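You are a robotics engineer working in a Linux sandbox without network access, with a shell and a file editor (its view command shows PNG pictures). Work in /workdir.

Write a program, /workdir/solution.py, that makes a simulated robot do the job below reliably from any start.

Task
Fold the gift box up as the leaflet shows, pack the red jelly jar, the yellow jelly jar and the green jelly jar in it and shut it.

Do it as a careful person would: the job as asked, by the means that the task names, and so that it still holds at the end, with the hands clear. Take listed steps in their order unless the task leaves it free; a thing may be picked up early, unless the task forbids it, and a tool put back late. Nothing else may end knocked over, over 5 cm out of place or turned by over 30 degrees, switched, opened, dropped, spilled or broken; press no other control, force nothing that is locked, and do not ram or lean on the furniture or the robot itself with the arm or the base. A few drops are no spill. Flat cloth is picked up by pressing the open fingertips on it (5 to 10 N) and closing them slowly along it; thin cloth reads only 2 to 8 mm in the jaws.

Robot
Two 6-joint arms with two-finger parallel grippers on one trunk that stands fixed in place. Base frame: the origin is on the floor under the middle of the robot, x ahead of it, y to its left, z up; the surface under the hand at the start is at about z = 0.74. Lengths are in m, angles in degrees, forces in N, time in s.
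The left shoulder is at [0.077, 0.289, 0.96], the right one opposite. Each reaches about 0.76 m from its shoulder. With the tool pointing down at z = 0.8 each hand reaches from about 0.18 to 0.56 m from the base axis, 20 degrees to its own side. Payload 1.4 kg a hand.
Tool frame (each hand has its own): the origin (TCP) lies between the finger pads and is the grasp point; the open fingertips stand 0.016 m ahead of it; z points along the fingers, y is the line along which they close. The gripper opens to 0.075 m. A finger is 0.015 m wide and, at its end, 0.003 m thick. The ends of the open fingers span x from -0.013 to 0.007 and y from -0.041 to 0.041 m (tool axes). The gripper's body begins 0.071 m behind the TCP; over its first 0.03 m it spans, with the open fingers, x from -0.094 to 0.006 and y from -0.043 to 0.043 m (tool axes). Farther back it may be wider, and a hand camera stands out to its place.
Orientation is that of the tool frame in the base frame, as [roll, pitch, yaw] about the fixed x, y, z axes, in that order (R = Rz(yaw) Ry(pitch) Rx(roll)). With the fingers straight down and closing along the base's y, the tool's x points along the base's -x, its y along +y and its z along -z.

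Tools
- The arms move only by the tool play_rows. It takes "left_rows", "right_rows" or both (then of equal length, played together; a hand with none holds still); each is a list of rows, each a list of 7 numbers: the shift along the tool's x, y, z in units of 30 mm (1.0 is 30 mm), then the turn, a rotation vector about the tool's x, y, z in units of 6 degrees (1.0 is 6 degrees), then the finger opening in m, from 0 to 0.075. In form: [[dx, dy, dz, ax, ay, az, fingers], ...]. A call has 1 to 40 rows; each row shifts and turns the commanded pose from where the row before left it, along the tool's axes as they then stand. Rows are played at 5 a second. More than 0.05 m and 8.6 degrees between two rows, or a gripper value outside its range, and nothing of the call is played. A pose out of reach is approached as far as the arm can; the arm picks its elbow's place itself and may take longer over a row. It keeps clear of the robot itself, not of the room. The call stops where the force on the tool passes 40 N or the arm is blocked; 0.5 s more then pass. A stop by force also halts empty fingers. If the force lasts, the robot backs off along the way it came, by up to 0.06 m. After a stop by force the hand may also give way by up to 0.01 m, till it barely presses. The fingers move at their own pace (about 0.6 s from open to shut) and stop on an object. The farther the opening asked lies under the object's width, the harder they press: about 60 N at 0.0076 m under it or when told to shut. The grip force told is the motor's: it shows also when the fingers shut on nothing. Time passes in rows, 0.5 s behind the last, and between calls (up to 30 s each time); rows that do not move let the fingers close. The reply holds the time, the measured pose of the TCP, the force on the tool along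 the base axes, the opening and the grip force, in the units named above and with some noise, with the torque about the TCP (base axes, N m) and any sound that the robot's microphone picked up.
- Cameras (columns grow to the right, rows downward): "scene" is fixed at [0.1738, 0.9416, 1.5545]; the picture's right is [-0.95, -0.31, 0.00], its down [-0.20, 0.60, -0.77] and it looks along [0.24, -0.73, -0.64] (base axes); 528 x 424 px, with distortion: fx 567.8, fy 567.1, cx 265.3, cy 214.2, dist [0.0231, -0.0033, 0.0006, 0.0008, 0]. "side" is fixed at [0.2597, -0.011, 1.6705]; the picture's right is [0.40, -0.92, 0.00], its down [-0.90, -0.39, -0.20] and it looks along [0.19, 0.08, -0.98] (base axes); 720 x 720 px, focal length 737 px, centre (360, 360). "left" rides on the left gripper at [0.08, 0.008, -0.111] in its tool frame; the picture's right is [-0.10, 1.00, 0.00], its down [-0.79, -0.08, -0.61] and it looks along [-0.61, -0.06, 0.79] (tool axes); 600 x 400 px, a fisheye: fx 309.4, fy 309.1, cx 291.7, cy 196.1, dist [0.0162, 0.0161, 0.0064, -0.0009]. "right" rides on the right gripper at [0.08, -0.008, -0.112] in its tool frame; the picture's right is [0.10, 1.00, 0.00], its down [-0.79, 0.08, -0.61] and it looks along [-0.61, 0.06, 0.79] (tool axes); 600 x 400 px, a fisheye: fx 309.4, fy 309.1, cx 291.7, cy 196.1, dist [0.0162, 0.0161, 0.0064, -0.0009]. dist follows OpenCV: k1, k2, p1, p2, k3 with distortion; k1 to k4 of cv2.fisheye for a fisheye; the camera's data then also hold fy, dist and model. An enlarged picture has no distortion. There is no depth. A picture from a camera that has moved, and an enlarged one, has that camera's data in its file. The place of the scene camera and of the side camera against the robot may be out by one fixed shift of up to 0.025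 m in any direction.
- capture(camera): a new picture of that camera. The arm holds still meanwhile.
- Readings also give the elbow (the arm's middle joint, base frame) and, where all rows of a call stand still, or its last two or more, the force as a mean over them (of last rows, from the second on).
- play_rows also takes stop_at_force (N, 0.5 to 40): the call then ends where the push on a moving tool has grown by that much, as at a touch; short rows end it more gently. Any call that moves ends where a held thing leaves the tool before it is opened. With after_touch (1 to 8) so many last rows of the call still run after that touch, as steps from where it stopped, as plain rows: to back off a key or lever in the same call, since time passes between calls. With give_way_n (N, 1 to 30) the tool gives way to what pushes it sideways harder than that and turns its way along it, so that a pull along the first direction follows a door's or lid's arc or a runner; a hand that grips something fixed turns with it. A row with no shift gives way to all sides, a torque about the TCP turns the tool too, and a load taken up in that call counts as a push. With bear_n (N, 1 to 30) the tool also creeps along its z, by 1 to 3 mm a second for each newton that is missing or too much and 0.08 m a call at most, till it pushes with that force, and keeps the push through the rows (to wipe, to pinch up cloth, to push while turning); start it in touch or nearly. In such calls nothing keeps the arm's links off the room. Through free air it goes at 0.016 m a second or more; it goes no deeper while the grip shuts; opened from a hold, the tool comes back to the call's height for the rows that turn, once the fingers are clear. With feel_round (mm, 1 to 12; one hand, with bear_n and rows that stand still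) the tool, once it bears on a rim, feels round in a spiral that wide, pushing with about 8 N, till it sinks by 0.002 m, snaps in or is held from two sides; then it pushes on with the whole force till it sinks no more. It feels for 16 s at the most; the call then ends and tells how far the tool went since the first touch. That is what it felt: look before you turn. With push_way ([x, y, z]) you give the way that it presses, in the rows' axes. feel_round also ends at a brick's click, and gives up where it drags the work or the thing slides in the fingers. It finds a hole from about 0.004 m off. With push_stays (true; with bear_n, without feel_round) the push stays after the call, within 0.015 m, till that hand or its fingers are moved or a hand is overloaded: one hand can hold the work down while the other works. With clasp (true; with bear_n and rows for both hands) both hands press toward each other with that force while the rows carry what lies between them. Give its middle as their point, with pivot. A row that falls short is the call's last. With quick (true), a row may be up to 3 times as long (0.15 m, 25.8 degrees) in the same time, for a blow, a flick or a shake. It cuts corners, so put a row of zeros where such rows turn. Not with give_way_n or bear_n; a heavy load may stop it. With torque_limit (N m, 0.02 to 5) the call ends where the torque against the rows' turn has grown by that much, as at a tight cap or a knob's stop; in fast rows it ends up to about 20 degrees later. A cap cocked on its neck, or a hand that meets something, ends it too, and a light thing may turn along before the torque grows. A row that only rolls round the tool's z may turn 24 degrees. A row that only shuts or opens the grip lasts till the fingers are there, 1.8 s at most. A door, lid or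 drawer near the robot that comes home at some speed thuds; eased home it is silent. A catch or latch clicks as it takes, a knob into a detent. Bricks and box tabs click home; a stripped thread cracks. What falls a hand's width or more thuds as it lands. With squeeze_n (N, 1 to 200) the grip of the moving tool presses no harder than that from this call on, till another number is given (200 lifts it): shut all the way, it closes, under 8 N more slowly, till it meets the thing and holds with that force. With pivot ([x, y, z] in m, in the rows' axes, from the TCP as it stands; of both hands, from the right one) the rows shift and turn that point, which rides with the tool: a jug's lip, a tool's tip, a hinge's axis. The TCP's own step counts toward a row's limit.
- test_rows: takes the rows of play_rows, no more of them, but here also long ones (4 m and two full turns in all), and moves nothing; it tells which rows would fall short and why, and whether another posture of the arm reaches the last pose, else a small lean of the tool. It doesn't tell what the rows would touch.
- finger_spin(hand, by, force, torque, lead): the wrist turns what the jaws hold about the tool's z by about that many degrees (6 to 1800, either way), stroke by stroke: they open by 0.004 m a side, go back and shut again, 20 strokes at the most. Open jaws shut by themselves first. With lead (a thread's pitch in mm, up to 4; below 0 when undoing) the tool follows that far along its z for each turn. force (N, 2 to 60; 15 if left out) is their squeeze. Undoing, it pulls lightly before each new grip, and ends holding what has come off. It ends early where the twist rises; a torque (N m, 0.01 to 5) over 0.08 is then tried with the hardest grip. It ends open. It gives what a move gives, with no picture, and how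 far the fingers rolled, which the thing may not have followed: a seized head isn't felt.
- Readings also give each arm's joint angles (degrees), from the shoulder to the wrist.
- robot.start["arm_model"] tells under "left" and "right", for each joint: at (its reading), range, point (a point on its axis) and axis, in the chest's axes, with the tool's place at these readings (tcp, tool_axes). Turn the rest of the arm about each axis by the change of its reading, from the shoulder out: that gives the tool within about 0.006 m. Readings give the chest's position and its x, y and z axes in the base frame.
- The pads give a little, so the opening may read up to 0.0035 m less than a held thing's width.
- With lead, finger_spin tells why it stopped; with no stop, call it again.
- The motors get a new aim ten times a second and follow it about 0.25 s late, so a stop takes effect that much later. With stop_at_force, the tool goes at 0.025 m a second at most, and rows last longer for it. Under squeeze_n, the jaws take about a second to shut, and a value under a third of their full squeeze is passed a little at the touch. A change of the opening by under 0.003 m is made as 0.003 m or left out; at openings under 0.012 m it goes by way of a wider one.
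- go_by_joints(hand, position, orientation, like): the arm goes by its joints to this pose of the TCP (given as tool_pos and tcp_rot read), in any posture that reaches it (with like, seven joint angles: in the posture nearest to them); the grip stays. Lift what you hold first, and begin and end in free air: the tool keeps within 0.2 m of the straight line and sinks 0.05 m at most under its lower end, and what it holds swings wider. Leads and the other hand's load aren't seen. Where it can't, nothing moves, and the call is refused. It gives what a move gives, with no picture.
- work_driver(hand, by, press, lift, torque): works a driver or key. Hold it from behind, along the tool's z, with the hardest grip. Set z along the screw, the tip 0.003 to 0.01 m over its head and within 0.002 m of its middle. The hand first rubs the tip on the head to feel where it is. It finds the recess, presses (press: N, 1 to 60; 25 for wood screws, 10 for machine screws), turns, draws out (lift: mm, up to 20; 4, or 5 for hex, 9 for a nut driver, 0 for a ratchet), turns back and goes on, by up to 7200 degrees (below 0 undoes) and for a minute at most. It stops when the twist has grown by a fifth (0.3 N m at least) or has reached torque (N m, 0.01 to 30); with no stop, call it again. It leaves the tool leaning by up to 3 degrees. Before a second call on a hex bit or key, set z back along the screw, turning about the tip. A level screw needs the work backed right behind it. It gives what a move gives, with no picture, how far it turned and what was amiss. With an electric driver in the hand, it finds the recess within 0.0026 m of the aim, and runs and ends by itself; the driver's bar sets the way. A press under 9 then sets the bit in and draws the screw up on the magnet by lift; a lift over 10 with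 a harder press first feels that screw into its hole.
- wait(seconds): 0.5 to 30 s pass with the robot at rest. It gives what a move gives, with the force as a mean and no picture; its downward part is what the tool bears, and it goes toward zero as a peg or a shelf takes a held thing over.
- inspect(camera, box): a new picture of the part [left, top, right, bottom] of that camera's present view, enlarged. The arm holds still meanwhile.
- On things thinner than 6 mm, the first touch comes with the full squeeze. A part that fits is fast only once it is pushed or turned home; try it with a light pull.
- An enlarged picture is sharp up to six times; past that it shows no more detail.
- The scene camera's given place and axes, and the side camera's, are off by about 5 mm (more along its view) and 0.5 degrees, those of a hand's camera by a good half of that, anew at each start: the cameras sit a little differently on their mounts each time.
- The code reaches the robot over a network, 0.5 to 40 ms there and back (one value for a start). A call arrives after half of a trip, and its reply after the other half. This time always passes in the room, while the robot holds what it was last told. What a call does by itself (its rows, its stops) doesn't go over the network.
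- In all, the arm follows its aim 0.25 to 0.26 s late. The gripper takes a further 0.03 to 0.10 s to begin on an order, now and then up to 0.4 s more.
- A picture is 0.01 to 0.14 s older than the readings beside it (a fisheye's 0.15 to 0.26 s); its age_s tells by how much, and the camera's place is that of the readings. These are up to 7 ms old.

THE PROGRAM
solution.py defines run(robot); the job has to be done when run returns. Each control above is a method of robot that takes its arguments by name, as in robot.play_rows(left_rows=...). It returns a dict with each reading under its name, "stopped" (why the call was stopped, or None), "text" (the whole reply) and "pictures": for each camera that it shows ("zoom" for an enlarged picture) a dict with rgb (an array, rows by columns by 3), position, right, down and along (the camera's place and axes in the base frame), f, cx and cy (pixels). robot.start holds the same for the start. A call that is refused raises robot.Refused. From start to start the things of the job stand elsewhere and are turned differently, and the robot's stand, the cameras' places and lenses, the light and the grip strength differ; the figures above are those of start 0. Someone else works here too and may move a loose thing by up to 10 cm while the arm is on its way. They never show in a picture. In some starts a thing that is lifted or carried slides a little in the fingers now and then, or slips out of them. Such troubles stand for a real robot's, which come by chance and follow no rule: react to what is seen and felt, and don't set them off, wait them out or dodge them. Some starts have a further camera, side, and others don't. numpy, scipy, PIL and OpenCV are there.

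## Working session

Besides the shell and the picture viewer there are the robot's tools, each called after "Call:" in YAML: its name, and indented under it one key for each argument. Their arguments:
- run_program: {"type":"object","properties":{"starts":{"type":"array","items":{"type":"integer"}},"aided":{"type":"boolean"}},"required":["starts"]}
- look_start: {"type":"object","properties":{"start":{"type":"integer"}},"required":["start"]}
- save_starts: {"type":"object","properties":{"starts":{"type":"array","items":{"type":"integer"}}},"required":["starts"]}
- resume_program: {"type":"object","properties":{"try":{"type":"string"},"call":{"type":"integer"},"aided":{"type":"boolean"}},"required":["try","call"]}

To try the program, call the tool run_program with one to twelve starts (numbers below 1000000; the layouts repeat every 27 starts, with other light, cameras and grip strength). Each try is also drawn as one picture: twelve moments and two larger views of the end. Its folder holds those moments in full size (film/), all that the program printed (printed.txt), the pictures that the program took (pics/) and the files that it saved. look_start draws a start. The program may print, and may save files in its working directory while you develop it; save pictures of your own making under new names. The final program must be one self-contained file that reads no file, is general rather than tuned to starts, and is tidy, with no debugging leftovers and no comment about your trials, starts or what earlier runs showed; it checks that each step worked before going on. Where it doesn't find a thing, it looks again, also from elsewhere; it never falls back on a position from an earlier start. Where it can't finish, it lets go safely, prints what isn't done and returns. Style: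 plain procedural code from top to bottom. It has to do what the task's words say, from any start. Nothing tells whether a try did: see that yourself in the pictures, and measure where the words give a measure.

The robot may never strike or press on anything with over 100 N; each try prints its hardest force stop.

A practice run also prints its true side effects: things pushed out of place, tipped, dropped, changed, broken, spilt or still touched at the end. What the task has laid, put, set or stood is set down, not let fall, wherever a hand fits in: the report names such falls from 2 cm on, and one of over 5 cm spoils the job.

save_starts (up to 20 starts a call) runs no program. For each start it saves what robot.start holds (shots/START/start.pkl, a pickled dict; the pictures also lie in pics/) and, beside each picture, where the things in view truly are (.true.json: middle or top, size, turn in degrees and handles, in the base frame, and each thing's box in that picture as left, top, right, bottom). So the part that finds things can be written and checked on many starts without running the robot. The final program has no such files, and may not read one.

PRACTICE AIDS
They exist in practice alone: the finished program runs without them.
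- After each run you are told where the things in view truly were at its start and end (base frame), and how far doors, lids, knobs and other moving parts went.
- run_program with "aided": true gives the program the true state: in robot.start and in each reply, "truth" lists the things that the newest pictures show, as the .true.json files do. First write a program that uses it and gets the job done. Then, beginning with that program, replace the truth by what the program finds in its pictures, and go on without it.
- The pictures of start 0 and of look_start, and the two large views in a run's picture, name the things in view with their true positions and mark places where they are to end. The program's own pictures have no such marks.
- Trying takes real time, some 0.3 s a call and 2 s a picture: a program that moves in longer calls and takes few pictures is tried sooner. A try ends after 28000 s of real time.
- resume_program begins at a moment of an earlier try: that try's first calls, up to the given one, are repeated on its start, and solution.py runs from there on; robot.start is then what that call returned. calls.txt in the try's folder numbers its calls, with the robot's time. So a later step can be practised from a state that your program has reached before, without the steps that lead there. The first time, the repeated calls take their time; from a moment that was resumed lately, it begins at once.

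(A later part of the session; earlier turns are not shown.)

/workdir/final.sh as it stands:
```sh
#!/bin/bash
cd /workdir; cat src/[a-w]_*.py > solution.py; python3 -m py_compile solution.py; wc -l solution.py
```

```bash
cd /workdir && cp -r src src_bak4 && ./final.sh && wc -l solution.py && wc -l src/*.py && cat src/l_walls.py
```

```text
1786 solution.py
1786 solution.py
   65 src/a_head.py
  305 src/b_arm.py
   64 src/c_blank.py
   95 src/d_cam.py
   78 src/e_edges.py
  178 src/f_track.py
  160 src/g_cal.py
   80 src/h_seejar.py
   92 src/k_slide.py
  151 src/l_walls.py
  122 src/m_sides.py
  165 src/n_jars.py
   88 src/o_lid.py
  143 src/w_main.py
    2 src/x_dev.py
 1788 total

# ---------------------------------------------------------------- the front and back walls
FOLDING_PLACE = np.array([0.422, 0.035])
PACKING_PLACE = np.array([0.395, 0.035])


def crimp(hand, panel, x, crease, edge):
    """Start a flap that lies flat: one fingertip presses behind its crease, the other takes its edge and rolls it up."""
    outward, width = box_axes()[:, 1] * np.sign(crease), abs(edge - crease) / 1000
    axis = np.cross(outward, UP)
    flat = lean(0, 0, wrap(2 * bearing(axis)) / 2)
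    inner, R = finger(flat, WIDE + 0.002, outward), turn(axis, -np.degrees(CARD / 1000 / WIDE)) @ flat
    place = on_box(x, crease, CARD) - 0.011 * outward
    hover({hand: (place, R, inner)}, WIDE)
    place = land(hand, place, R, inner)
    play({hand: [aim(hand, place + R @ (TIP - inner), R, WIDE, -14 * UP)]}, step=0.004)
    grip(hand, width + 0.005, hold=5, squeeze_n=30)
    inner = finger(flat, opening(hand) + 0.002, outward)
    place = where(hand, inner)[0]
    play({hand: [aim(hand, place, R, width + 0.005, -21 * UP, inner)]}, step=0.004, hold=1)
    play({hand: [aim(hand, place, turn(axis, a) @ flat, width - 0.003, -21 * UP, inner) for a in np.linspace(0, 35, 8)]},
         hold=5, squeeze_n=10)
    R = turn(axis, 35) @ flat
    play({hand: [via(hand, place + 0.003 * UP, R, width + 0.014, point=inner)]}, step=0.008, hold=3)
    play({hand: [via(hand, place + 0.07 * UP, R, width + 0.014, point=inner)]}, step=0.02)
    look(shift=0.015, folds={panel: (15, 0, 40)})


def hold_down(hand, x, y, R):
    """Press the base on the table with the closed fingertips."""
    point, place = corner(R, -UP), on_box(x, y, CARD)
    hover({hand: (place, R, point)})
    place = land(hand, place, R, point)
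    play({hand: [aim(hand, place, R, 0, -16 * UP, point)]}, step=0.008)
    return place, R, point


def lift_off(hand, held, height):
    place, R, point = held
    play({hand: [aim(hand, place + h * UP, R, point=point) for h in (0, height)]}, step=0.012)


def pushing(hand, R, panel, x, y, angles, newtons=0.0, along=0.0):
    """Waypoint at which the closed fingertips push on the outer face of a panel, and along it toward its crease."""
    place, Q = on_panel(panel, [x, y, -CARD / 2], angles)
    toward_crease = Q @ np.cross([*PANELS[panel][2], 0], UP)
    return aim(hand, place, R, 0, newtons * Q[:, 2] + along * toward_crease, corner(R, Q[:, 2]))


def sweep(hand, R, wall, x, stations, newtons, along=0.0, **options):
    """Push a wall through stations (angle, distance from its crease); newtons is the push 50 mm from the crease."""
    way = np.sign(PANELS[wall][1][1])
    play({hand: [pushing(hand, R, wall, x, way * (51 + r), {wall: a}, newtons * 50 / r, along)
                 for a, r in stations]}, **options)


def get_under(hand, R, x, y):
    """Slide the fingertips over the table under a raised edge."""
    point, outward = corner(R, -UP), np.sign(y)
    hover({hand: (on_box(x, y + 12 * outward), R, point)})
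    play({hand: [aim(hand, on_box(x, y + d * outward), R, point=point) for d in (12, -12)]}, step=0.008)


def overbend(hand, R, wall, x):
    """Press a wall far over and keep it there a while, so that it stands upright once it has sprung back."""
    top = 146 if S.angle[wall] < 55 else 152
    sweep(hand, R, wall, x, [(140, 46)], 2.5, 4, step=0.008)
    sweep(hand, R, wall, x, [(top, 45)], top - 141, 4, step=0.008, hold=50)
    sweep(hand, R, wall, x, [(140, 39), (130, 36), (120, 33)], 2, 3, step=0.01)
    sweep(hand, R, wall, x, [(105, 30), (90, 28), (70, 28)], 0.5, 1, step=0.012)
    withdraw(hand, 0.1)


def raise_back():
    held = hold_down("right", 44, -35, box_axes() @ lean(77, 43, -6))
    R, x, start = box_axes() @ lean(-90, 52), 5, S.angle["back"] - 8
    if start < 6:
        get_under("left", R, x, 260)
    else:
        sweep("left", R, "back", x, [(start, 250), (start, 194)], 0)
    sweep("left", R, "back", x, [(a, 194) for a in (6, *range(15, 130, 10)) if a > start], 2.5, step=0.025)
    sweep("left", R, "back", x, [(115, 194), (105, 194), (95, 192), (90, 170), (87, 130), (85, 90), (83, 55)], 1)
    sweep("left", R, "back", x, [(a, 53) for a in range(85, 125, 10)], 2.5, step=0.012)
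    sweep("left", R, "back", x, [(127, 50), (131, 48)], 2.5, 4, step=0.01)
    lift_off("right", held, 0.004)
    withdraw("right", 0.13, -0.1 * box_axes()[:, 1])
    overbend("left", R, "back", x)
    look(shift=0.05, swing=16, folds={"back": (86, 0, 110), "lid": (0, -20, 20), "tuck": (15, 0, 35),
                                      "back ear+": (0, -36, 12), "back ear-": (0, -36, 12)})


def raise_front():
    round_lid = [via("left", on_box(-155, 130, 230), DOWN), via("left", on_box(-155, -35, 220), lean(0, 10)),
                 via("left", on_box(-50, -15, 95), lean(35, 20, -3))]
    play({"left": round_lid})
    held = hold_down("left", 45, 18, box_axes() @ lean(45, 20, -3))
    R, x = box_axes() @ lean(75, 52, -3), -60
    get_under("right", R, x, -107)
    sweep("right", R, "front", x, [(a, 50) for a in range(25, 135, 10)], 2.5, step=0.012)
    overbend("right", R, "front", x)
    park("right")
    lift_off("left", held, 0.07)
    play({"left": round_lid[::-1]})
    look(shift=0.03, swing=10, folds={"front": (86, 0, 110), "back": (S.angle["back"], 65, 100),
                                      "front ear+": (-6, -48, 12), "front ear-": (-6, -48, 12)})


def stance(hand, toward, tilt, spin):
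    """Tool axes relative to the box, given for the left hand and mirrored for the right."""
    if hand == "right":
        toward, spin = 180 - toward, 180 - spin
    return box_axes() @ lean(toward, tilt, spin)


def hold_front(hand):
    """Grip the front wall near the hand's own end, which draws the box to the grip; gives its place and axes on the box."""
    R = stance(hand, 0, 38, 0)
    place = on_panel("front", [END[hand] * 58, -89, 0])[0]
    play({hand: [aloft(hand, place, R, 0.04)]}, step=0.04)
    hover({hand: (place + 0.03 * UP, R, TIP)}, 0.04, 0.05)
    move(hand, place, step=0.015)
    grip(hand, 0, hold=5, squeeze_n=50)
    if not 0.0005 < opening(hand) < 0.004:
        raise Trouble("the %s hand missed the front wall" % hand)
    _, y, z = in_box(where(hand)[0])
    S.centre = on_box(0, y + 51 + z / np.tan(np.radians(S.angle["front"] + 1)))[:2]
    return in_box(place), box_axes().T @ R


def release_front(hand):
    grip(hand, 0.035)
    move(hand, goal_pose(hand)[0] + 0.05 * UP)
    withdraw(hand, 0.08)


def box_at(place):
    return np.linalg.norm(S.centre - place) < 0.012 and abs(wrap(S.yaw + 90)) < 4


def place_box(place):
    """Take the box by its front wall and stand it on a place, lid away from the robot."""
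    spot, axes = hold_front("left")
    start, yaw, swing = S.centre, S.yaw, wrap(-90 - S.yaw)
    way = []
    for t in np.linspace(0, 1, 2 + int(abs(swing) / 12)):
        bow = [0, 0.035 * np.sin(np.pi * t) * abs(swing) / 90]
        S.centre, S.yaw = start + (place - start) * t + bow, yaw + swing * t
        way.append(aim("left", on_box(*spot) + 0.003 * UP, box_axes() @ axes))
    play({"left": way + [aim("left", on_box(*spot), box_axes() @ axes, push=-2 * UP)]}, step=0.02)
    release_front("left")
    look(shift=0.02, swing=10, folds=nearby("front", "back"))
```

```bash
cd /workdir && cat src/a_head.py src/b_arm.py src/w_main.py
```

```text
"""Fold the gift box, pack the three jelly jars and shut it."""
import re
from itertools import islice
from types import SimpleNamespace

import cv2
import numpy as np
from scipy.optimize import least_squares
from scipy.spatial.distance import cdist
from scipy.spatial.transform import Rotation

HANDS = ("left", "right")
SIDE = {"left": 1, "right": -1}
OTHER = {"left": "right", "right": "left"}
END = {"left": -1, "right": 1}
MARK = {"left": "-", "right": "+"}
COLOURS = ("red", "yellow", "green")
TABLE = 0.74
UP = np.array([0, 0, 1.0])
DOWN = np.diag([-1, 1, -1.0])
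TCP = np.zeros(3)
TIP = np.array([0, 0, 0.015])
WIDE = 0.075
SETTLE = 5

S = SimpleNamespace()


class Trouble(Exception):
    """A step cannot be done."""


def turn(axis, degrees):
    """Rotation matrix about an axis."""
    x, y, z = np.asarray(axis, float) / np.linalg.norm(axis)
    K = np.array([[0, -z, y], [z, 0, -x], [-y, x, 0]])
    a = np.radians(degrees)
    return np.eye(3) + np.sin(a) * K + (1 - np.cos(a)) * K @ K


def rotvec(R):
    return Rotation.from_matrix(R).as_rotvec()


def rotmat(v):
    return Rotation.from_rotvec(v).as_matrix()


def lean(toward, tilt, spin=0):
    """Tool axes: pointing down with its back at the bearing spin, the tip then swung toward a bearing."""
    a = np.radians(toward)
    return turn([np.sin(a), -np.cos(a), 0], tilt) @ turn(UP, spin) @ DOWN


def bearing(way):
    return np.degrees(np.arctan2(way[1], way[0]))


def apart(a, b):
    return np.linalg.norm(a[:2] - b[:2])


def wrap(degrees):
    return (degrees + 180) % 360 - 180


# ---------------------------------------------------------------- the arms
LIVE = [0, 1, 3, 4, 5, 6]
MOTOR_GIVE = 1 / np.array([360, 380, 330, 16, 15, 14.0])
GEAR_GIVE = 1 / np.array([1400, 1400, 1400, 130, 130, 130.0])
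FRICTION_LAG = np.radians([0.17, 0.19, 0.34, 0.55, 0.4, 0.5])
LEAST_BEND = np.radians(30)
LENS = np.array([0.08, 0, -0.111])
BULK = np.array([LENS, [-0.097, 0, -0.08], [0, 0, -0.2]])


def make_arm(start, hand):
    m = start["arm_model"][hand]
    C, origin = np.array(start["chest axes"]).T, np.array(start["chest position"])
    axis = np.array(m["axis"])[LIVE] @ C.T
    axis /= np.linalg.norm(axis, axis=1)[:, None]
    U, _, V = np.linalg.svd(C @ np.array(m["tool_axes"]).T)
    K = np.array([np.cross(np.eye(3), a) for a in axis])
    return SimpleNamespace(
        at=np.radians(m["at"])[LIVE], range=np.radians(m["range"])[LIVE] + [0.03, -0.03], axis=axis, K=K, KK=K @ K,
        point=np.array(m["point"])[LIVE] @ C.T + origin, tcp=C @ m["tcp"] + origin, R=U @ V,
        offset=np.zeros(6), shift=np.zeros(3), mount=np.zeros(6), sag=np.zeros(6), slide=np.zeros(6), sure=False)


def forward(arm, q):
    """Tool place, tool axes, joint points and joint axes at the joint angles q."""
    d = (q - arm.at)[:, None, None]
    steps = np.eye(3) + np.sin(d) * arm.K + (1 - np.cos(d)) * arm.KK
    R, t = np.eye(3), np.zeros(3)
    points, axes = np.empty((6, 3)), np.empty((6, 3))
    for i, Q in enumerate(steps):
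        points[i], axes[i] = R @ arm.point[i] + t, R @ arm.axis[i]
        R = R @ Q
        t = points[i] - R @ arm.point[i]
    return R @ arm.tcp + t, R @ arm.R, points, axes


def jacobian(p, points, axes):
    return np.vstack([np.cross(axes, p - points).T, axes.T])


def inverse(arm, p, R, q, offset=0):
    """Joint angles for a tool pose, from the guess q, and how far they miss it."""
    for _ in range(40):
        p1, R1, points, axes = forward(arm, q + offset)
        error = np.r_[p - p1, 0.2 * rotvec(R @ R1.T)]
        if np.linalg.norm(error) < 2e-5:
            break
        J = jacobian(p1, points, axes)
        J[3:] *= 0.2
        step = np.linalg.solve(J.T @ J + 1e-5 * np.eye(6), J.T @ error)
        q = np.clip(q + step * min(1, 0.4 / np.abs(step).max()), *arm.range.T)
    return q, np.linalg.norm(error)


def read_pose(hand):
    r = S.reading
    return np.array(r[hand + "_tool_pos"]), Rotation.from_euler("xyz", r[hand + "_tcp_rot"], degrees=True).as_matrix()


def read_joints(hand):
    return inverse(S.arm[hand], *read_pose(hand), np.radians(S.reading[hand + "_joint angles"])[LIVE])[0]


def link_angles(hand):
    """The joint angles behind the gears, which give way under a load."""
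    q = read_joints(hand)
    return q + (q - S.arm[hand].goal[:6]) / MOTOR_GIVE * GEAR_GIVE


def where(hand, point=TIP):
    """Calibrated place of a point of the tool, and the tool's axes."""
    arm = S.arm[hand]
    p, R = forward(arm, link_angles(hand) + arm.offset)[:2]
    return p + arm.shift + R @ point, R


def force(hand):
    return np.array(S.reading[hand + "_ft_force"])


def opening(hand):
    return S.reading[hand + "_opening"]


def solve(arm, place, R, point):
    """Joint angles that put a point of the tool at a place, or None."""
    for guess in (arm.goal[:6], arm.at):
        q, miss = inverse(arm, place - R @ point - arm.shift, R, guess, arm.offset)
        if miss < 0.001:
            return q


def loaded(arm, q, place, push, gap):
    """The waypoint (six joints and the gap) beyond q at which the soft joints give a push at a place."""
    _, _, points, axes = forward(arm, q + arm.offset)
    torque = np.cross(axes, place - arm.shift - points) @ push
    return np.r_[np.clip(q + torque * (MOTOR_GIVE + GEAR_GIVE), *arm.range.T), gap]


def aim(hand, place, R, gap=0.0, push=(0, 0, 0), point=TIP):
    """Waypoint at which a point of the tool lies at place and pushes with push."""
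    q = solve(S.arm[hand], place, R, point)
    if q is None:
        raise Trouble("the %s hand cannot reach %s" % (hand, np.round(place, 3)))
    return loaded(S.arm[hand], q, place, push, gap)


def via(hand, place, R, gap=0.0, push=(0, 0, 0), point=TIP):
    """Like aim, but the tool turns as much as it must to reach the place with the elbow bent."""
    def misfit(q):
        p, Q = forward(arm, q + arm.offset)[:2]
        return np.r_[p + arm.shift + Q @ point - place, 0.02 * rotvec(Q @ R.T)]

    arm = S.arm[hand]
    q = solve(arm, place, R, point)
    if q is None or q[2] < LEAST_BEND:
        low, high = (arm.range + [0.05, -0.05]).T
        low[2] = LEAST_BEND
        q = least_squares(misfit, np.clip(arm.goal[:6], low, high), bounds=(low, high)).x
    return loaded(arm, q, place, push, gap)


def reaches(hand, place, R, point=TIP):
    """Whether a pose is reached with some room left in every joint and the hand clear of the trunk."""
    arm = S.arm[hand]
    q = solve(arm, place, R, point)
    return (q is not None and min((q - arm.range[:, 0]).min(), (arm.range[:, 1] - q).min()) > 0.06
            and q[2] > LEAST_BEND and (place + (BULK - point) @ R.T)[:, 0].min() > 0.195)


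def goal_pose(hand, point=TIP):
    """Where the last waypoint puts a point of the tool if nothing pushes on it."""
    arm = S.arm[hand]
    p, R = forward(arm, arm.goal[:6] + arm.offset)[:2]
    return p + arm.shift + R @ point, R


def take_reading_as_goal(hand):
    arm = S.arm[hand]
    arm.sent = read_pose(hand)
    arm.goal = np.r_[read_joints(hand), arm.goal[6]]


def subdivide(paths, step):
    """The waypoints of all rows along the hands' paths, step metres apart at most."""
    count = max(len(p) for p in paths.values())
    paths = {h: [S.arm[h].goal, *p, *[p[-1]] * (count - len(p))] for h, p in paths.items()}
    fine = {h: [] for h in paths}
    for i in range(count):
        rows = 1
        for h, p in paths.items():
            poses = [forward(S.arm[h], q)[:2] for q in np.linspace(p[i][:6], p[i + 1][:6], 4)]
            for (p0, R0), (p1, R1) in zip(poses, poses[1:]):
                swing = np.degrees(np.linalg.norm(rotvec(R0.T @ R1)))
                rows = max(rows, 3 * np.linalg.norm(p1 - p0) / step, 3 * swing / min(7.2, 700 * step))
        for h, p in paths.items():
            fine[h] += list(np.linspace(p[i], p[i + 1], int(np.ceil(rows)) + 1)[1:])
    return fine


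def send(fine, options):
    """Play one call's rows; gives how many of them are done with. Card that slips from between the fingers is no mishap."""
    before = {h: dict(vars(S.arm[h])) for h in fine}
    try:
        S.reading = S.robot.play_rows(**{h + "_rows": [next_row(S.arm[h], w) for w in p] for h, p in fine.items()},
                                      **options)
    except S.robot.Refused as refusal:
        for h in fine:
            vars(S.arm[h]).update(before[h])
        raise Trouble("a move was refused (%s)" % refusal) from refusal
    text, stop = S.reading["text"], S.reading["stopped"]
    S.clicks += "click" in text
    if stop or "out of reach" in text:
        for arm in S.arm.values():
            arm.sure = False
        if stop or max(np.linalg.norm(S.arm[h].sent[0] - read_pose(h)[0]) for h in fine) > 0.035:
            for h in fine:
                take_reading_as_goal(h)
            slip = re.search(r"row ([1-9]\d*).*held thing left", text)
            if S.carried or not slip:
                raise Trouble("a move was cut short (%s)" % (stop or "out of reach"))
            return int(slip[1])
    return 40


def play(paths, step=0.03, hold=0, **options):
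    """Move one or both hands through lists of waypoints and keep them still for hold rows at the end."""
    fine = {h: p + [p[-1]] * hold for h, p in subdivide(paths, step).items()}
    while all(fine.values()):
        done = send({h: p[:40] for h, p in fine.items()}, options)
        fine = {h: p[done:] for h, p in fine.items()}


def next_row(arm, waypoint):
    """The row that leads to a waypoint, allowing for the sag and the friction of the joints."""
    arm.slide = np.clip(arm.slide + (waypoint - arm.goal)[:6] / np.radians(0.5), -1, 1)
    p, R = forward(arm, waypoint[:6] - arm.sag + arm.slide * FRICTION_LAG)[:2]
    p0, R0 = arm.sent
    shift, swing = R0.T @ (p - p0), rotvec(R0.T @ R)
    share = 1 / max(1, np.linalg.norm(shift) / 0.049, np.degrees(np.linalg.norm(swing)) / 8.5)
    arm.goal, arm.sent = waypoint, (p0 + share * (p - p0), R0 @ rotmat(share * swing))
    return np.r_[share * shift / 0.03, share * np.degrees(swing) / 6, np.clip(waypoint[6], 0, WIDE)].tolist()


def learn_sag(hand, share=0.7):
    """With the hand at rest in free air: note how far its joints stand off their goal."""
    arm = S.arm[hand]
    if np.linalg.norm(force(hand)) < 10:
        arm.sag = np.clip(arm.sag + share * (read_joints(hand) - arm.goal[:6]), -0.03, 0.03)


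def blend(A, B, share):
    return A @ rotmat(rotvec(A.T @ B) * np.clip(share, 0, 1))


def line(hand, place, R=None, gap=None, push=(0, 0, 0), point=TIP, start=None):
    """Waypoints along a straight line from the present goal, or from the pose start."""
    p0, R0 = start or goal_pose(hand, point)
    R = R0 if R is None else R
    gap = S.arm[hand].goal[6] if gap is None else gap
    swing = rotvec(R0.T @ R)
    count = int(max(np.linalg.norm(place - p0) / 0.04, np.linalg.norm(swing) / 0.24)) + 1
    return [aim(hand, p0 + (place - p0) * t, R0 @ rotmat(swing * t), gap, push, point)
            for t in np.arange(1, count + 1) / count]


def move(hand, place, R=None, gap=None, push=(0, 0, 0), point=TIP, **options):
    play({hand: line(hand, place, R, gap, push, point)}, **options)


def withdraw(hand, distance, aside=0.0):
    """Draw the tool back along its own line."""
    (place, R), gap = goal_pose(hand), S.arm[hand].goal[6]
    play({hand: [via(hand, place - distance / 2 * R[:, 2], R, gap),
                 via(hand, place - distance * R[:, 2] + aside, R, gap)]})


def grip(hand, gap, hold=3, **options):
    play({hand: [np.r_[S.arm[hand].goal[:6], gap]]}, hold=hold, **options)


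def finger(R, gap, facing):
    """Tool point at the tip of the finger whose pad faces the given way."""
    return TIP - [0, np.sign(R[:, 1] @ facing) * gap / 2, 0]


def corner(R, way):
    """Tool point of the closed fingertips that leads when they go the given way."""
    return TIP + np.clip(4 * (way @ R), -1, 1) * [0.006, 0.0027, 0]


def aloft(hand, place=None, R=None, gap=None):
    """Waypoint over a place, by default the hand's own, that is higher than the box's open lid."""
    here, axes = goal_pose(hand)
    place = here if place is None else place
    return via(hand, np.r_[place[:2], max(place[2], TABLE + 0.24)], axes if R is None else R,
               S.arm[hand].goal[6] if gap is None else gap)


def hover(targets, gap=0.0, height=0.06):
    """Bring hands to just over their targets (place, axes, tool point), by way of a point higher up."""
    play({h: [via(h, p + height * UP, R, gap, point=point)] for h, (p, R, point) in targets.items()}, step=0.04)
    play({h: [via(h, p + (height / 2) * UP, R, gap, point=point), aim(h, p + 0.005 * UP, R, gap, point=point)]
          for h, (p, R, point) in targets.items()}, step=0.025, hold=SETTLE)
    for h in targets:
        learn_sag(h)


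def land(hand, place, R, point=TIP):
    """Lower a point of the tool until it is felt to touch; gives where it does."""
    gap, free = S.arm[hand].goal[6], force(hand)[2]
    for depth in (0.002, 0.0045, 0.007, 0.01, 0.013, 0.016):
        play({hand: [aim(hand, place - depth * UP, R, gap, point=point)]}, step=0.005)
        touched = where(hand, point)[0]
        short = touched[2] - place[2] + depth
        if short > (0.0012 if force(hand)[2] - free > 2.5 else 0.0035):
            return touched
    raise Trouble("the %s hand finds nothing to press on" % hand)


def park(*hands):
    """Take hands out to the sides; after a stop they end by the joints, so that the commanded pose is known exactly."""
    places = {h: np.array([0.27, 0.4 * SIDE[h], 0.99]) for h in hands}
    play({h: [via(h, p, DOWN, point=TCP)] for h, p in places.items()}, step=0.04)
    for hand, place in places.items():
        arm = S.arm[hand]
        if not arm.sure:
            q = inverse(arm, place, DOWN, arm.at)[0]
            try:
                S.reading = S.robot.go_by_joints(hand=hand, position=place.tolist(), orientation=[180, 0, 180],
                                                 like=np.insert(np.degrees(q), 2, 0).tolist())
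            except S.robot.Refused:
                continue
            arm.goal, arm.sent, arm.sure = np.r_[q, 0.0], (place, DOWN), True


def wake(robot):
    S.robot, S.reading, S.clicks, S.jars, S.carried = robot, robot.start, 0, {}, None
    S.arm = {h: make_arm(robot.start, h) for h in HANDS}
    for h in HANDS:
        S.arm[h].goal = np.r_[np.zeros(6), opening(h)]
        take_reading_as_goal(h)
    park(*HANDS)


# ---------------------------------------------------------------- the job
EAR_IN = 72
LIFTED = 9


def let_go():
    """Put back a jar that is still held, open both hands and draw them clear."""
    if S.carried and holds_jar(S.carried[0]):
        hand, colour, R = S.carried
        here = np.r_[where(hand, jar_point(R))[0][:2], STANDING]
        play({hand: [at_jar(hand, place, R, 0.08) for place in (here, S.jars[colour])]})
        set_jar_down(hand, colour, S.jars[colour], R)
    for hand in HANDS:
        if where(hand)[0][2] < TABLE + 0.22:
            play({hand: [np.r_[read_joints(hand), S.arm[hand].goal[6]]]})
            grip(hand, max(opening(hand) + 0.012, 0.035), squeeze_n=200)
            withdraw(hand, 0.05)
            play({hand: [aloft(hand)]})


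def come_clear():
    """Get both hands back to their parking places, whatever has happened."""
    for _ in range(4):
        try:
            let_go()
            return park(*HANDS)
        except Trouble as trouble:
            print("Drawing back once more, as %s." % trouble)


def take_stock(creases):
    """After a mishap: see anew where the box and a jar that has slipped are, and how the creases at work stand."""
    come_clear()
    locked = [name + MARK[h] for h in HANDS if side_done(h) for name in ("front ear", "back ear", "outer", "top", "inner")]
    folds = {name: (a, a - 30, max(a, min(a + 30, 100))) for name, a in S.angle.items() if abs(a) > 10 and name not in locked}
    look(0.06, 20, folds | {name: (S.angle[name], -30, 114) for name in creases})
    if S.carried:
        colour, S.carried = S.carried[1], None
        find_jar(colour, S.jars[colour])
        park(*HANDS)


def until(done, step, what, creases=(), tries=4):
    """Do a step that works on some creases, again if need be, till its result is seen."""
    for _ in range(tries):
        if done():
            return
        try:
            step()
        except Trouble as trouble:
            print("Trying again, as %s." % trouble)
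            take_stock(creases)
    if not done():
        raise Trouble(what)


def clear_jars():
    until(lambda: next_move() is None, store_jar, "the jars could not be moved aside", tries=16)


def arrange():
    """One step toward the flat blank's lying in front of the robot, lid to the left, with no jar in its way."""
    (turn_blank if blank_near() and not blank_turned() else shift_blank)()
    for colour in filter(in_the_way, COLOURS):
        find_jar(colour, S.jars[colour])
    clear_jars()


def lay_out():
    for colour in COLOURS:
        find_jar(colour)
    park("right")
    for hand in HANDS:
        feel_table(hand)
    clear_jars()
    look(0.03)
    until(blank_placed, arrange, "the flat box could not be laid out", tries=18)


def prepare_walls():
    """One step toward the blank's lying in its place with room for a fingertip under the tuck and the front wall."""
    if not blank_placed(0.018):
        arrange()
    elif S.angle["tuck"] < LIFTED:
        crimp("left", "tuck", -20, 208.7, 260.2)
    else:
        crimp("left", "front", -48, -51, -108.3)


def raise_walls():
    angle = S.angle
    until(lambda: angle["back"] > 20 or blank_placed(0.018) and min(angle["tuck"], angle["front"]) >= LIFTED, prepare_walls,
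          "the walls could not be lifted off the table", ["tuck", "front"], 16)
    until(lambda: angle["back"] > 76, raise_back, "the back wall does not stand", ["back"])
    until(lambda: angle["front"] > 74, raise_front, "the front wall does not stand", ["front"])


def bring_box(place):
    until(lambda: box_at(place), lambda: place_box(place), "the box could not be put straight")


def close_sides():
    for hand in HANDS[::-1]:
        bring_box(FOLDING_PLACE)
        until(lambda: ears_in(hand), lambda: fold_ears(hand), "the %s ears are not folded in" % hand,
              [name + MARK[hand] for name in ("front ear", "back ear")])
    until(lambda: S.angle["back"] > 80, straighten_back, "the back wall does not stand")
    for hand in HANDS:
        bring_box(FOLDING_PLACE)
        until(lambda: side_done(hand), lambda: roll_side(hand), "the %s side wall is not locked" % hand,
              [name + MARK[hand] for name in ("outer", "top", "inner")])


def pack():
    until(lambda: S.angle["lid"] < -10, lean_lid_back, "the lid is in the way", ["lid"])
    bring_box(PACKING_PLACE)
    for colour in COLOURS:
        until(lambda: packed(colour), lambda: pack_jar(colour), "the %s jar is not packed" % colour, tries=8)
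    look()


def shut():
    for hand in HANDS[::-1]:
        wing = "wing" + MARK[hand]
        until(lambda: S.angle[wing] > 88, lambda: fold_wing(hand), "the %s wing is not folded" % hand, [wing])
    until(lambda: S.angle["tuck"] > 30, bend_tuck, "the tuck is not folded", ["tuck"])
    until(lid_shut, shut_lid, "the lid is not shut", ["lid", "tuck"])


def run(robot):
    wake(robot)
    try:
        get_bearings()
        lay_out()
        raise_walls()
        close_sides()
        pack()
        shut()
        print("The box is folded, packed and shut.")
    except Trouble as trouble:
        print("Not done: %s." % trouble)
    come_clear()
```

```bash
cd /workdir && cat src/m_sides.py src/o_lid.py src/n_jars.py
```

```text
# ---------------------------------------------------------------- the ears and the side walls
def fold_flap(hand, flap, x, ys, stances, top, newtons, hold):
    """Push an upright flap far past square and let it spring back; the point (x, y) and the stance change on the way."""
    out, x = END[hand] * box_axes()[:, 0], END[hand] * x

    def at(angle, push=0.0):
        R = blend(*(stance(hand, *s) for s in stances), angle / 130)
        return pushing(hand, R, flap, x, np.interp(angle, [45, 105], ys), {flap: angle}, push)

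    place, R = on_panel(flap, [x, ys[0], -16], {flap: min(S.angle[flap], 0)})[0], stance(hand, *stances[0])
    play({hand: [via(hand, place + 0.08 * out + 0.06 * UP, R), via(hand, place + 0.04 * out + 0.01 * UP, R)]}, hold=SETTLE)
    learn_sag(hand)
    play({hand: [via(hand, place, R)]}, step=0.02)
    play({hand: [at(a, newtons) for a in (*range(0, top - 5, 15), top)]}, step=0.011, hold=hold)
    play({hand: [at(a) for a in range(top - 15, 50, -20)]}, step=0.015)
    withdraw(hand, 0.1, 0.03 * out)


def fold_ears(hand):
    """With the other hand holding the box, fold in those ears at this hand's end that still stand out."""
    front, back = "front ear" + MARK[hand], "back ear" + MARK[hand]
    hold_front(OTHER[hand])
    if S.angle[back] < EAR_IN:
        fold_flap(hand, back, 123, (84, 66), [(15, 54, -20), (30, 42, -30)], 163, 1.2, 3)
    if S.angle[front] < EAR_IN:
        fold_flap(hand, front, 120.5, (-83, -83), [(0, 38, 0)] * 2, 163, 1.2, 3)
    release_front(OTHER[hand])
    look(shift=0.015, folds={front: (86, -46, 115), back: (86, -46, 115), "back": (78, 55, 100), **nearby("front")})


def ears_in(hand):
    return min(S.angle["front ear" + MARK[hand]], S.angle["back ear" + MARK[hand]]) > EAR_IN


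def straighten_back():
    """Push the back wall upright again from behind the lid's wing."""
    hold_front("right")
    R, start = stance("left", 10, 40, 0), S.angle["back"] - 10

    def at(angle, x=108):
        return via("left", on_panel("back", [-x, 169, -7], {"back": angle})[0], R)

    play({"left": [at(start, 175), at(start)]})
    play({"left": [at(a) for a in np.linspace(start, 97, 5)]}, step=0.01, hold=5)
    play({"left": [at(80), at(70), at(70, 175)]}, step=0.02)
    release_front("right")
    look(shift=0.015, folds={"back": (85, 55, 100), **nearby("front", "lid")})


def roll_side(hand):
    """Raise the outer wall at this hand's end, roll the inner wall over the ears and press its tab home."""
    e, holder, y = END[hand], OTHER[hand], -24
    outer, top, inner = (name + MARK[hand] for name in ("outer", "top", "inner"))
    spot, axes = hold_front(holder)

    def tilted(degrees):
        pivot, Q = np.array([-e * 90.8, 0, 0]), turn([0, -e, 0], degrees)
        return aim(holder, on_box(*(pivot + Q @ (spot - pivot))) + 0.0006 * degrees * UP, box_axes() @ Q @ axes,
                   push=-2 * UP * (degrees == 0))

    def leaning(degrees):
        return box_axes() @ turn([0, e, 0], degrees) @ lean(90, 20, 90)

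    def raising(angle):
        return pushing(hand, leaning(50), outer, e * np.interp(angle, [10, 70], [198, 188]), y, {outer: angle}, 1)

    def rolling(angle):
        R, first = leaning(np.interp(angle, [0, 95], [50, 0])), min(0.8 * angle, 88)
        place, Q = on_panel(inner, [e * np.interp(angle, [70, 130], [188, 194]), y, -CARD / 2],
                            {outer: 90, top: first, inner: angle - first})
        gap = np.interp(angle, [10, 75], [0, 1]) * (np.interp(angle, [100, 130], [102, 97]) - e * in_box(place)[0]) / 1000
        return aim(hand, place, R, gap, 2 * Q[:, 2], finger(R, gap + 0.003, e * box_axes()[:, 0]))

    R = leaning(50)
    point = corner(R, -UP)
    play({holder: [tilted(3.5)]}, step=0.01)
    hover({hand: (on_box(e * 226, y, 2), R, point)})
    play({hand: [aim(hand, on_box(e * x, y, 4), R, point=point) for x in (226, 198)]}, step=0.01)
    play({hand: [raising(8)], holder: [tilted(0)]}, step=0.01)
    play({hand: [raising(a) for a in (20, 32, 44, 56, 68, 80, 90)]}, step=0.02)
    play({hand: [rolling(a) for a in range(10, 171, 10)]}, step=0.005, squeeze_n=200)
    hidden = (90, 90, 90) if clinch(hand, leaning(0), e * 88, y) else (90, 0, 110)
    play({hand: [via(hand, on_box(e * 170, -40, 150), stance(hand, 0, 38, 0), 0.03)]})
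    release_front(holder)
    look(shift=0.015, folds={outer: (90, 0, 95), top: hidden, inner: hidden, **nearby("front", "back")})


def clinch(hand, R, x, y):
    """Squeeze a rolled wall together and draw it down; tells whether its tab clicks into the base."""
    clicks = S.clicks
    grip(hand, 0, hold=7, squeeze_n=35)
    grip(hand, 0, squeeze_n=11)
    for newtons, z in ((17, 13), (22, 9)):
        play({hand: [aim(hand, on_box(x, y, z), R, 0, -newtons * UP)]}, step=0.004, hold=2)
        if S.clicks > clicks:
            break
    play({hand: [aim(hand, where(hand)[0], R)]}, step=0.01)
    grip(hand, 0.03, squeeze_n=200)
    withdraw(hand, 0.08)
    return S.clicks > clicks


def side_done(hand):
    return S.angle["outer" + MARK[hand]] > 82 and S.angle["top" + MARK[hand]] + S.angle["inner" + MARK[hand]] > 160


def lean_lid_back():
    """Bend the lid backward, out of the way of the jars."""
    hold_front("left")
    R = stance("right", 60, 45, 60)

    def at(angle, off=0.0, newtons=0.0):
        place, Q = on_panel("lid", [45, 200, CARD / 2 + off], {"lid": angle})
        return aim("right", place, R, 0, -newtons * Q[:, 2], corner(R, -Q[:, 2]))

    start = max(S.angle["lid"], -5)
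    play({"right": [at(start, 40), at(start, 5)]})
    play({"right": [at(a, 0, 1.3) for a in np.linspace(start, -50, 6)]}, step=0.015, hold=10)
    play({"right": [at(-35), at(-15), at(0), at(0, 40)]}, step=0.02)
    release_front("left")
    look(shift=0.015, folds={"lid": (-20, -45, 20), **nearby("tuck")})

# ---------------------------------------------------------------- the lid
def tuck_grip(hand, angles=None):
    """Place and axes at which a hand holds the tuck by its faces, from its own end."""
    e, slant = END[hand], np.radians(28)
    place, Q = on_panel("tuck", [e * 55, 235, 0], angles)
    z, x = Q @ [-e * np.cos(slant), -np.sin(slant), 0], Q @ [e * np.sin(slant), -np.cos(slant), 0]
    return place, np.stack([x, np.cross(z, x), z], 1)


def hold_tuck(hand):
    place, R = tuck_grip(hand)
    play({hand: [via(hand, place - d * R[:, 2], R, 0.04) for d in (0.1, 0.045)]}, hold=SETTLE)
    learn_sag(hand)
    play({hand: [via(hand, place - d * R[:, 2], R, 0.04) for d in (0.02, 0)]}, step=0.015)
    grip(hand, 0, hold=5, squeeze_n=40)
    if not 0.0005 < opening(hand) < 0.004:
        raise Trouble("the %s hand missed the tuck" % hand)


def release_tuck(hand):
    grip(hand, 0.035)
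    withdraw(hand, 0.1)


def fold_wing(hand):
    wing = "wing" + MARK[hand]
    hold_tuck(OTHER[hand])
    fold_flap(hand, wing, 118, (172, 162), [(10, 56, 0), (30, 55, -10)], 168, 1.8, 20)
    release_tuck(OTHER[hand])
    look(shift=0.015, folds={wing: (96, -20, 120), **nearby("lid", "tuck")})


def bend_tuck():
    hold_tuck("right")
    lid, tuck = S.angle["lid"], S.angle["tuck"]

    def at(lid, tuck):
        return via("right", *tuck_grip("right", {"lid": lid, "tuck": tuck}))

    play({"right": [at(lid + (-15 - lid) * t, tuck + (92 - tuck) * t) for t in np.linspace(0, 1, 8)[1:]]},
         step=0.02, hold=3)
    play({"right": [at(-15, a) for a in (75, 60, 45)]}, step=0.02)
    release_tuck("right")
    look(shift=0.015, folds={"tuck": (42, 0, 70), "lid": (-12, -35, 15)})


def fork(tilt, gap, facing):
    """Axes of the right hand astride the lid's top crease, and the lower corner of one fingertip."""
    R = turn(box_axes()[:, 0], tilt) @ stance("right", 0, 28, 0)
    return R, finger(R, gap + 0.001, facing * box_axes()[:, 1]) + corner(R, -UP) * [1, 0, 0]


def on_tuck(lid, tuck, tilt, gap, newtons=0.0, off=(0, 0, 0)):
    """Waypoint at which the near finger bears on the tuck and pushes it toward the lid's hinge."""
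    (R, point), angles = fork(tilt, gap, 1), {"lid": lid, "tuck": tuck}
    place = on_panel("tuck", [40, np.interp(lid, [0, 15], [249.5, 245]), -CARD / 2], angles)[0] + box_axes() @ off
    return via("right", place, R, gap, -newtons * on_panel("lid", TCP, angles)[1][:, 1], point)


def on_lid(lid, tilt, gap, newtons):
    """Waypoint at which the far finger bears on the lid."""
    R, point = fork(tilt, gap, -1)
    place, Q = on_panel("lid", [40, 172, -CARD / 2], {"lid": lid})
    return aim("right", place, R, gap, newtons * Q[:, 2], point)


def shut_lid():
    """Push the tuck down, pinch it under the lid, guide it in behind the front wall and press the lid home."""
    lid, tuck = S.angle["lid"], S.angle["tuck"]
    play({"right": [on_tuck(lid, tuck, 10, 0.07, 0, off)
                    for off in ((0.1, 0.02, 0.05), (0, 0.02, 0.04), (0, 0.012, 0.008))]}, hold=SETTLE, squeeze_n=200)
    learn_sag("right")
    stations = [(8, 56, 5, 0.07, 1), (12, 66, 2, 0.07, 1.5), (15, 78, -1, 0.07, 2), (17, 90, -4, 0.065, 2.5),
                (19, 102, -7, 0.06, 3), (21, 112, -9, 0.055, 3.5), (22, 114, -10, 0.046, 3)]
    way = [on_tuck(lid, tuck, 10, 0.07), on_tuck(lid + 10, tuck + 5, 8, 0.07, 0.5)]
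    play({"right": way + [on_tuck(*s) for s in stations if sum(s[:2]) > lid + tuck + 20]}, step=0.006)
    play({"right": [on_tuck(22, 114, -10, 0.036, 2)]}, step=0.004, hold=4, squeeze_n=8)
    play({"right": [on_tuck(a, 114, a - 32, 0.036) for a in (32, 42, 52, 58, 64)]}, step=0.008, hold=2)
    play({"right": [on_lid(66, 26, 0.04, 1), on_lid(68, 18, 0.046, 2), on_lid(70, 8, 0.056, 2)]}, step=0.005, squeeze_n=200)
    play({"right": [on_lid(a, 0, 0.065, 3) for a in (72, 78, 84, 90)] + [on_lid(90, 0, 0.065, 8)]},
         step=0.006, hold=30)
    move("right", goal_pose("right")[0] + 0.07 * UP)
    look(shift=0.015, folds={"lid": (90, 0, 93), "tuck": (90, 30, 100)})


def lid_shut():
    return S.angle["lid"] > 85

# ---------------------------------------------------------------- handling the jars
JAR_GAP = 0.064
PACKING_LEAN = 30
LEANS = (30, 20, 38, 45, 52, 56, 60, 64)
STORE = [np.array([x, y, STANDING]) for x, y in ((0.515, -0.185), (0.592, -0.118), (0.58, -0.185))]


def other_jars(colour):
    return [place for c, place in S.jars.items() if c != colour]


def obstacles(colour):
    """The middles of the other jars, and places that fill the box once its walls stand."""
    filling = [on_box(x, y) for x in range(-72, 73, 24) for y in (-32, 32)] if S.angle["front"] > 45 else []
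    return other_jars(colour) + filling


def jar_point(R):
    """Tool point of a held jar's middle; leaning far, the hand grips higher to keep its camera off the table."""
    tilt = np.degrees(np.arccos(-R[2, 2]))
    return -np.interp(tilt, [56, 64], [0.01, 0.021]) * R[2] + [0, 0, np.interp(tilt, [50, 64], [0, 0.008])]


def at_jar(hand, middle, R, height=0.0, gap=0.0):
    return via(hand, middle + height * UP, R, gap, point=jar_point(R))


def jar_axes(hand, colour, middle, tilt, gap=JAR_GAP):
    """Tool axes with a given lean that reach a jar's place and keep fingers and camera off other things, or None."""
    best, radial = (-np.inf, None), bearing(middle - S.arm[hand].point[0])
    for off in (0, 15, -15, 30, -30, 45, -45, 60, -60, 80, -80):
        R, room = lean(radial + off, tilt, radial + off), 0.01
        lens = middle + R @ (LENS - jar_point(R))
        for other in obstacles(colour):
            ahead, aside, _ = np.abs((other - middle) @ turn(UP, radial + off))
            room = min(room, np.hypot(max(ahead - 0.02, 0), aside - gap / 2 - 0.003) - JAR - 0.006)
            if lens[2] < TABLE + 0.075 and apart(lens, other) < 0.055:
                room = -np.inf
        if room > best[0] + 0.001 and reaches(hand, middle, R, jar_point(R)):
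            best = room, R
    return best[1]


def holds_jar(hand):
    return 0.034 < opening(hand) < 0.047


def hover_over_jar(hand, colour, tilt):
    """Take a last look at a jar from just above; gives the axes to grasp it with, or None if it isn't there."""
    guess, R = S.jars[colour], jar_axes(hand, colour, S.jars[colour], tilt)
    play({hand: [at_jar(hand, guess - 0.04 * R[:, 2], R, height, JAR_GAP) for height in (0.1, -0.058 * R[2, 2])]},
         step=0.04, hold=SETTLE, squeeze_n=200)
    learn_sag(hand)
    seen = spot_jar(wrist_view(hand), colour, guess, 0.04)
    if seen is None:
        find_jar(colour, guess)
        return None
    S.jars[colour] = seen
    return R if apart(seen, guess) < 0.008 else None


def take_jar(hand, colour, R):
    middle = S.jars[colour]
    play({hand: [at_jar(hand, middle, R, height, JAR_GAP) for height in (0.045, 0.02, 0)]}, step=0.015)
    if where(hand, jar_point(R))[0][2] > middle[2] + 0.008:
        raise Trouble("the fingers did not get down round the %s jar" % colour)
    grip(hand, 0, hold=6, squeeze_n=40)
    if not holds_jar(hand):
        raise Trouble("the %s hand missed the %s jar" % (hand, colour))
    S.carried = hand, colour, R
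    play({hand: [at_jar(hand, middle, R, height) for height in (0.03, 0.06)]}, step=0.02)


def set_jar_down(hand, colour, middle, R):
    """Lower the held jar on to a place, let go and rise clear of it."""
    play({hand: [at_jar(hand, middle, R, 0.024)]}, step=0.02, hold=SETTLE)
    if not holds_jar(hand):
        raise Trouble("the %s jar slipped out of the hand" % colour)
    learn_sag(hand)
    play({hand: [at_jar(hand, middle, R, -0.001)]}, step=0.008, hold=1)
    gap = opening(hand) + 0.008
    grip(hand, gap)
    S.carried, S.jars[colour] = None, middle
    play({hand: [at_jar(hand, middle, R, height, gap) for height in (0.035, 0.07)]}, step=0.02)


def at_hand(colour, place):
    return jar_axes("right", colour, place, PACKING_LEAN) is not None


def in_the_way(colour):
    place = S.jars[colour]
    stored = min(apart(place, spot) for spot in STORE)
    return stored > 0.012 and (stored < 0.058 or place[0] < 0.505 or apart(place, TURNING_PLACE) < 0.268
                               or not at_hand(colour, place))


def free_places(hand, colour):
    """Where a hand may stand a jar, the nearest first: in the store, or within reach of the right hand."""
    places = STORE if hand == "right" else np.array([0.5, 0, STANDING]) + grid(0.1, 0.15, 0.025)
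    for place in sorted(places, key=lambda p: apart(p, S.jars[colour])):
        if (off_blank(place) > 0.03 or hand == "left" and on_card(place)) and at_hand(colour, place) \
                and min(apart(place, other) for other in obstacles(colour)) > 0.052:
            yield place


def moves_for(colour):
    """The ways (lean, hand, place) to stand a jar out of the way; the left hand takes only what the right cannot."""
    hand = "right" if apart(S.jars[colour], S.arm["right"].point[0]) < 0.69 or S.jars[colour][1] < 0.05 else "left"
    for tilt in LEANS:
        if jar_axes(hand, colour, S.jars[colour], tilt) is not None:
            yield from ((tilt, hand, place) for place in free_places(hand, colour)
                        if jar_axes(hand, colour, place, tilt, 0.05) is not None)


def next_move():
    """The jar to move next, with lean, hand and place; far jars go first, as the others would be in their way."""
    moves = [(c, *move) for c in filter(in_the_way, COLOURS) for move in islice(moves_for(c), 1)]
    return min(moves, key=lambda move: (-max(move[1], 40), apart(S.jars[move[0]], move[3])), default=None)


def store_jar():
    """Stand one jar where it is clear of the folding."""
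    colour, tilt, hand, place = next_move()
    R = hover_over_jar(hand, colour, tilt)
    if R is not None:
        take_jar(hand, colour, R)
        R = jar_axes(hand, colour, place, tilt, 0.05)
        play({hand: [at_jar(hand, place, R, 0.06)]})
        set_jar_down(hand, colour, place, R)
    if hand == "left":
        park(hand)


def packed(colour):
    x, y, _ = in_box(S.jars[colour])
    return abs(x) < 80 and abs(y) < 42


def free_slot(colour):
    """The leftmost place in the box that has room for a jar, or else the roomiest."""
    slots = [on_box(x, -2, CARD + 21) for x in range(-48, 57, 2)]
    return max(slots, key=lambda slot: min(0.046, *(apart(slot, other) for other in other_jars(colour))))


def pack_jar(colour):
    """Carry a jar in over the box's right end, stand it there and see that it stands."""
    R, gate = stance("right", 0, PACKING_LEAN, 0), on_box(210, -25, 100)
    play({"right": [at_jar("right", gate, R, 0.04, JAR_GAP)]}, step=0.04)
    if not at_hand(colour, S.jars[colour]):
        raise Trouble("the %s jar stands out of reach" % colour)
    axes = hover_over_jar("right", colour, PACKING_LEAN)
    if axes is None:
        return
    slot = free_slot(colour)
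    x = in_box(slot)[0]
    take_jar("right", colour, axes)
    play({"right": [at_jar("right", p, R) for p in (gate, on_box(x + 60, -20, 100), on_box(x, -6, 95))]})
    set_jar_down("right", colour, slot, R)
    play({"right": [at_jar("right", on_box(x + 30, -15, 110), R, 0, JAR_GAP)]}, hold=SETTLE)
    seen = spot_jar(wrist_view("right"), colour, slot, 0.03)
    play({"right": [at_jar("right", gate, R, 0.01, JAR_GAP)]})
    if seen is None:
        find_jar(colour, slot)
```

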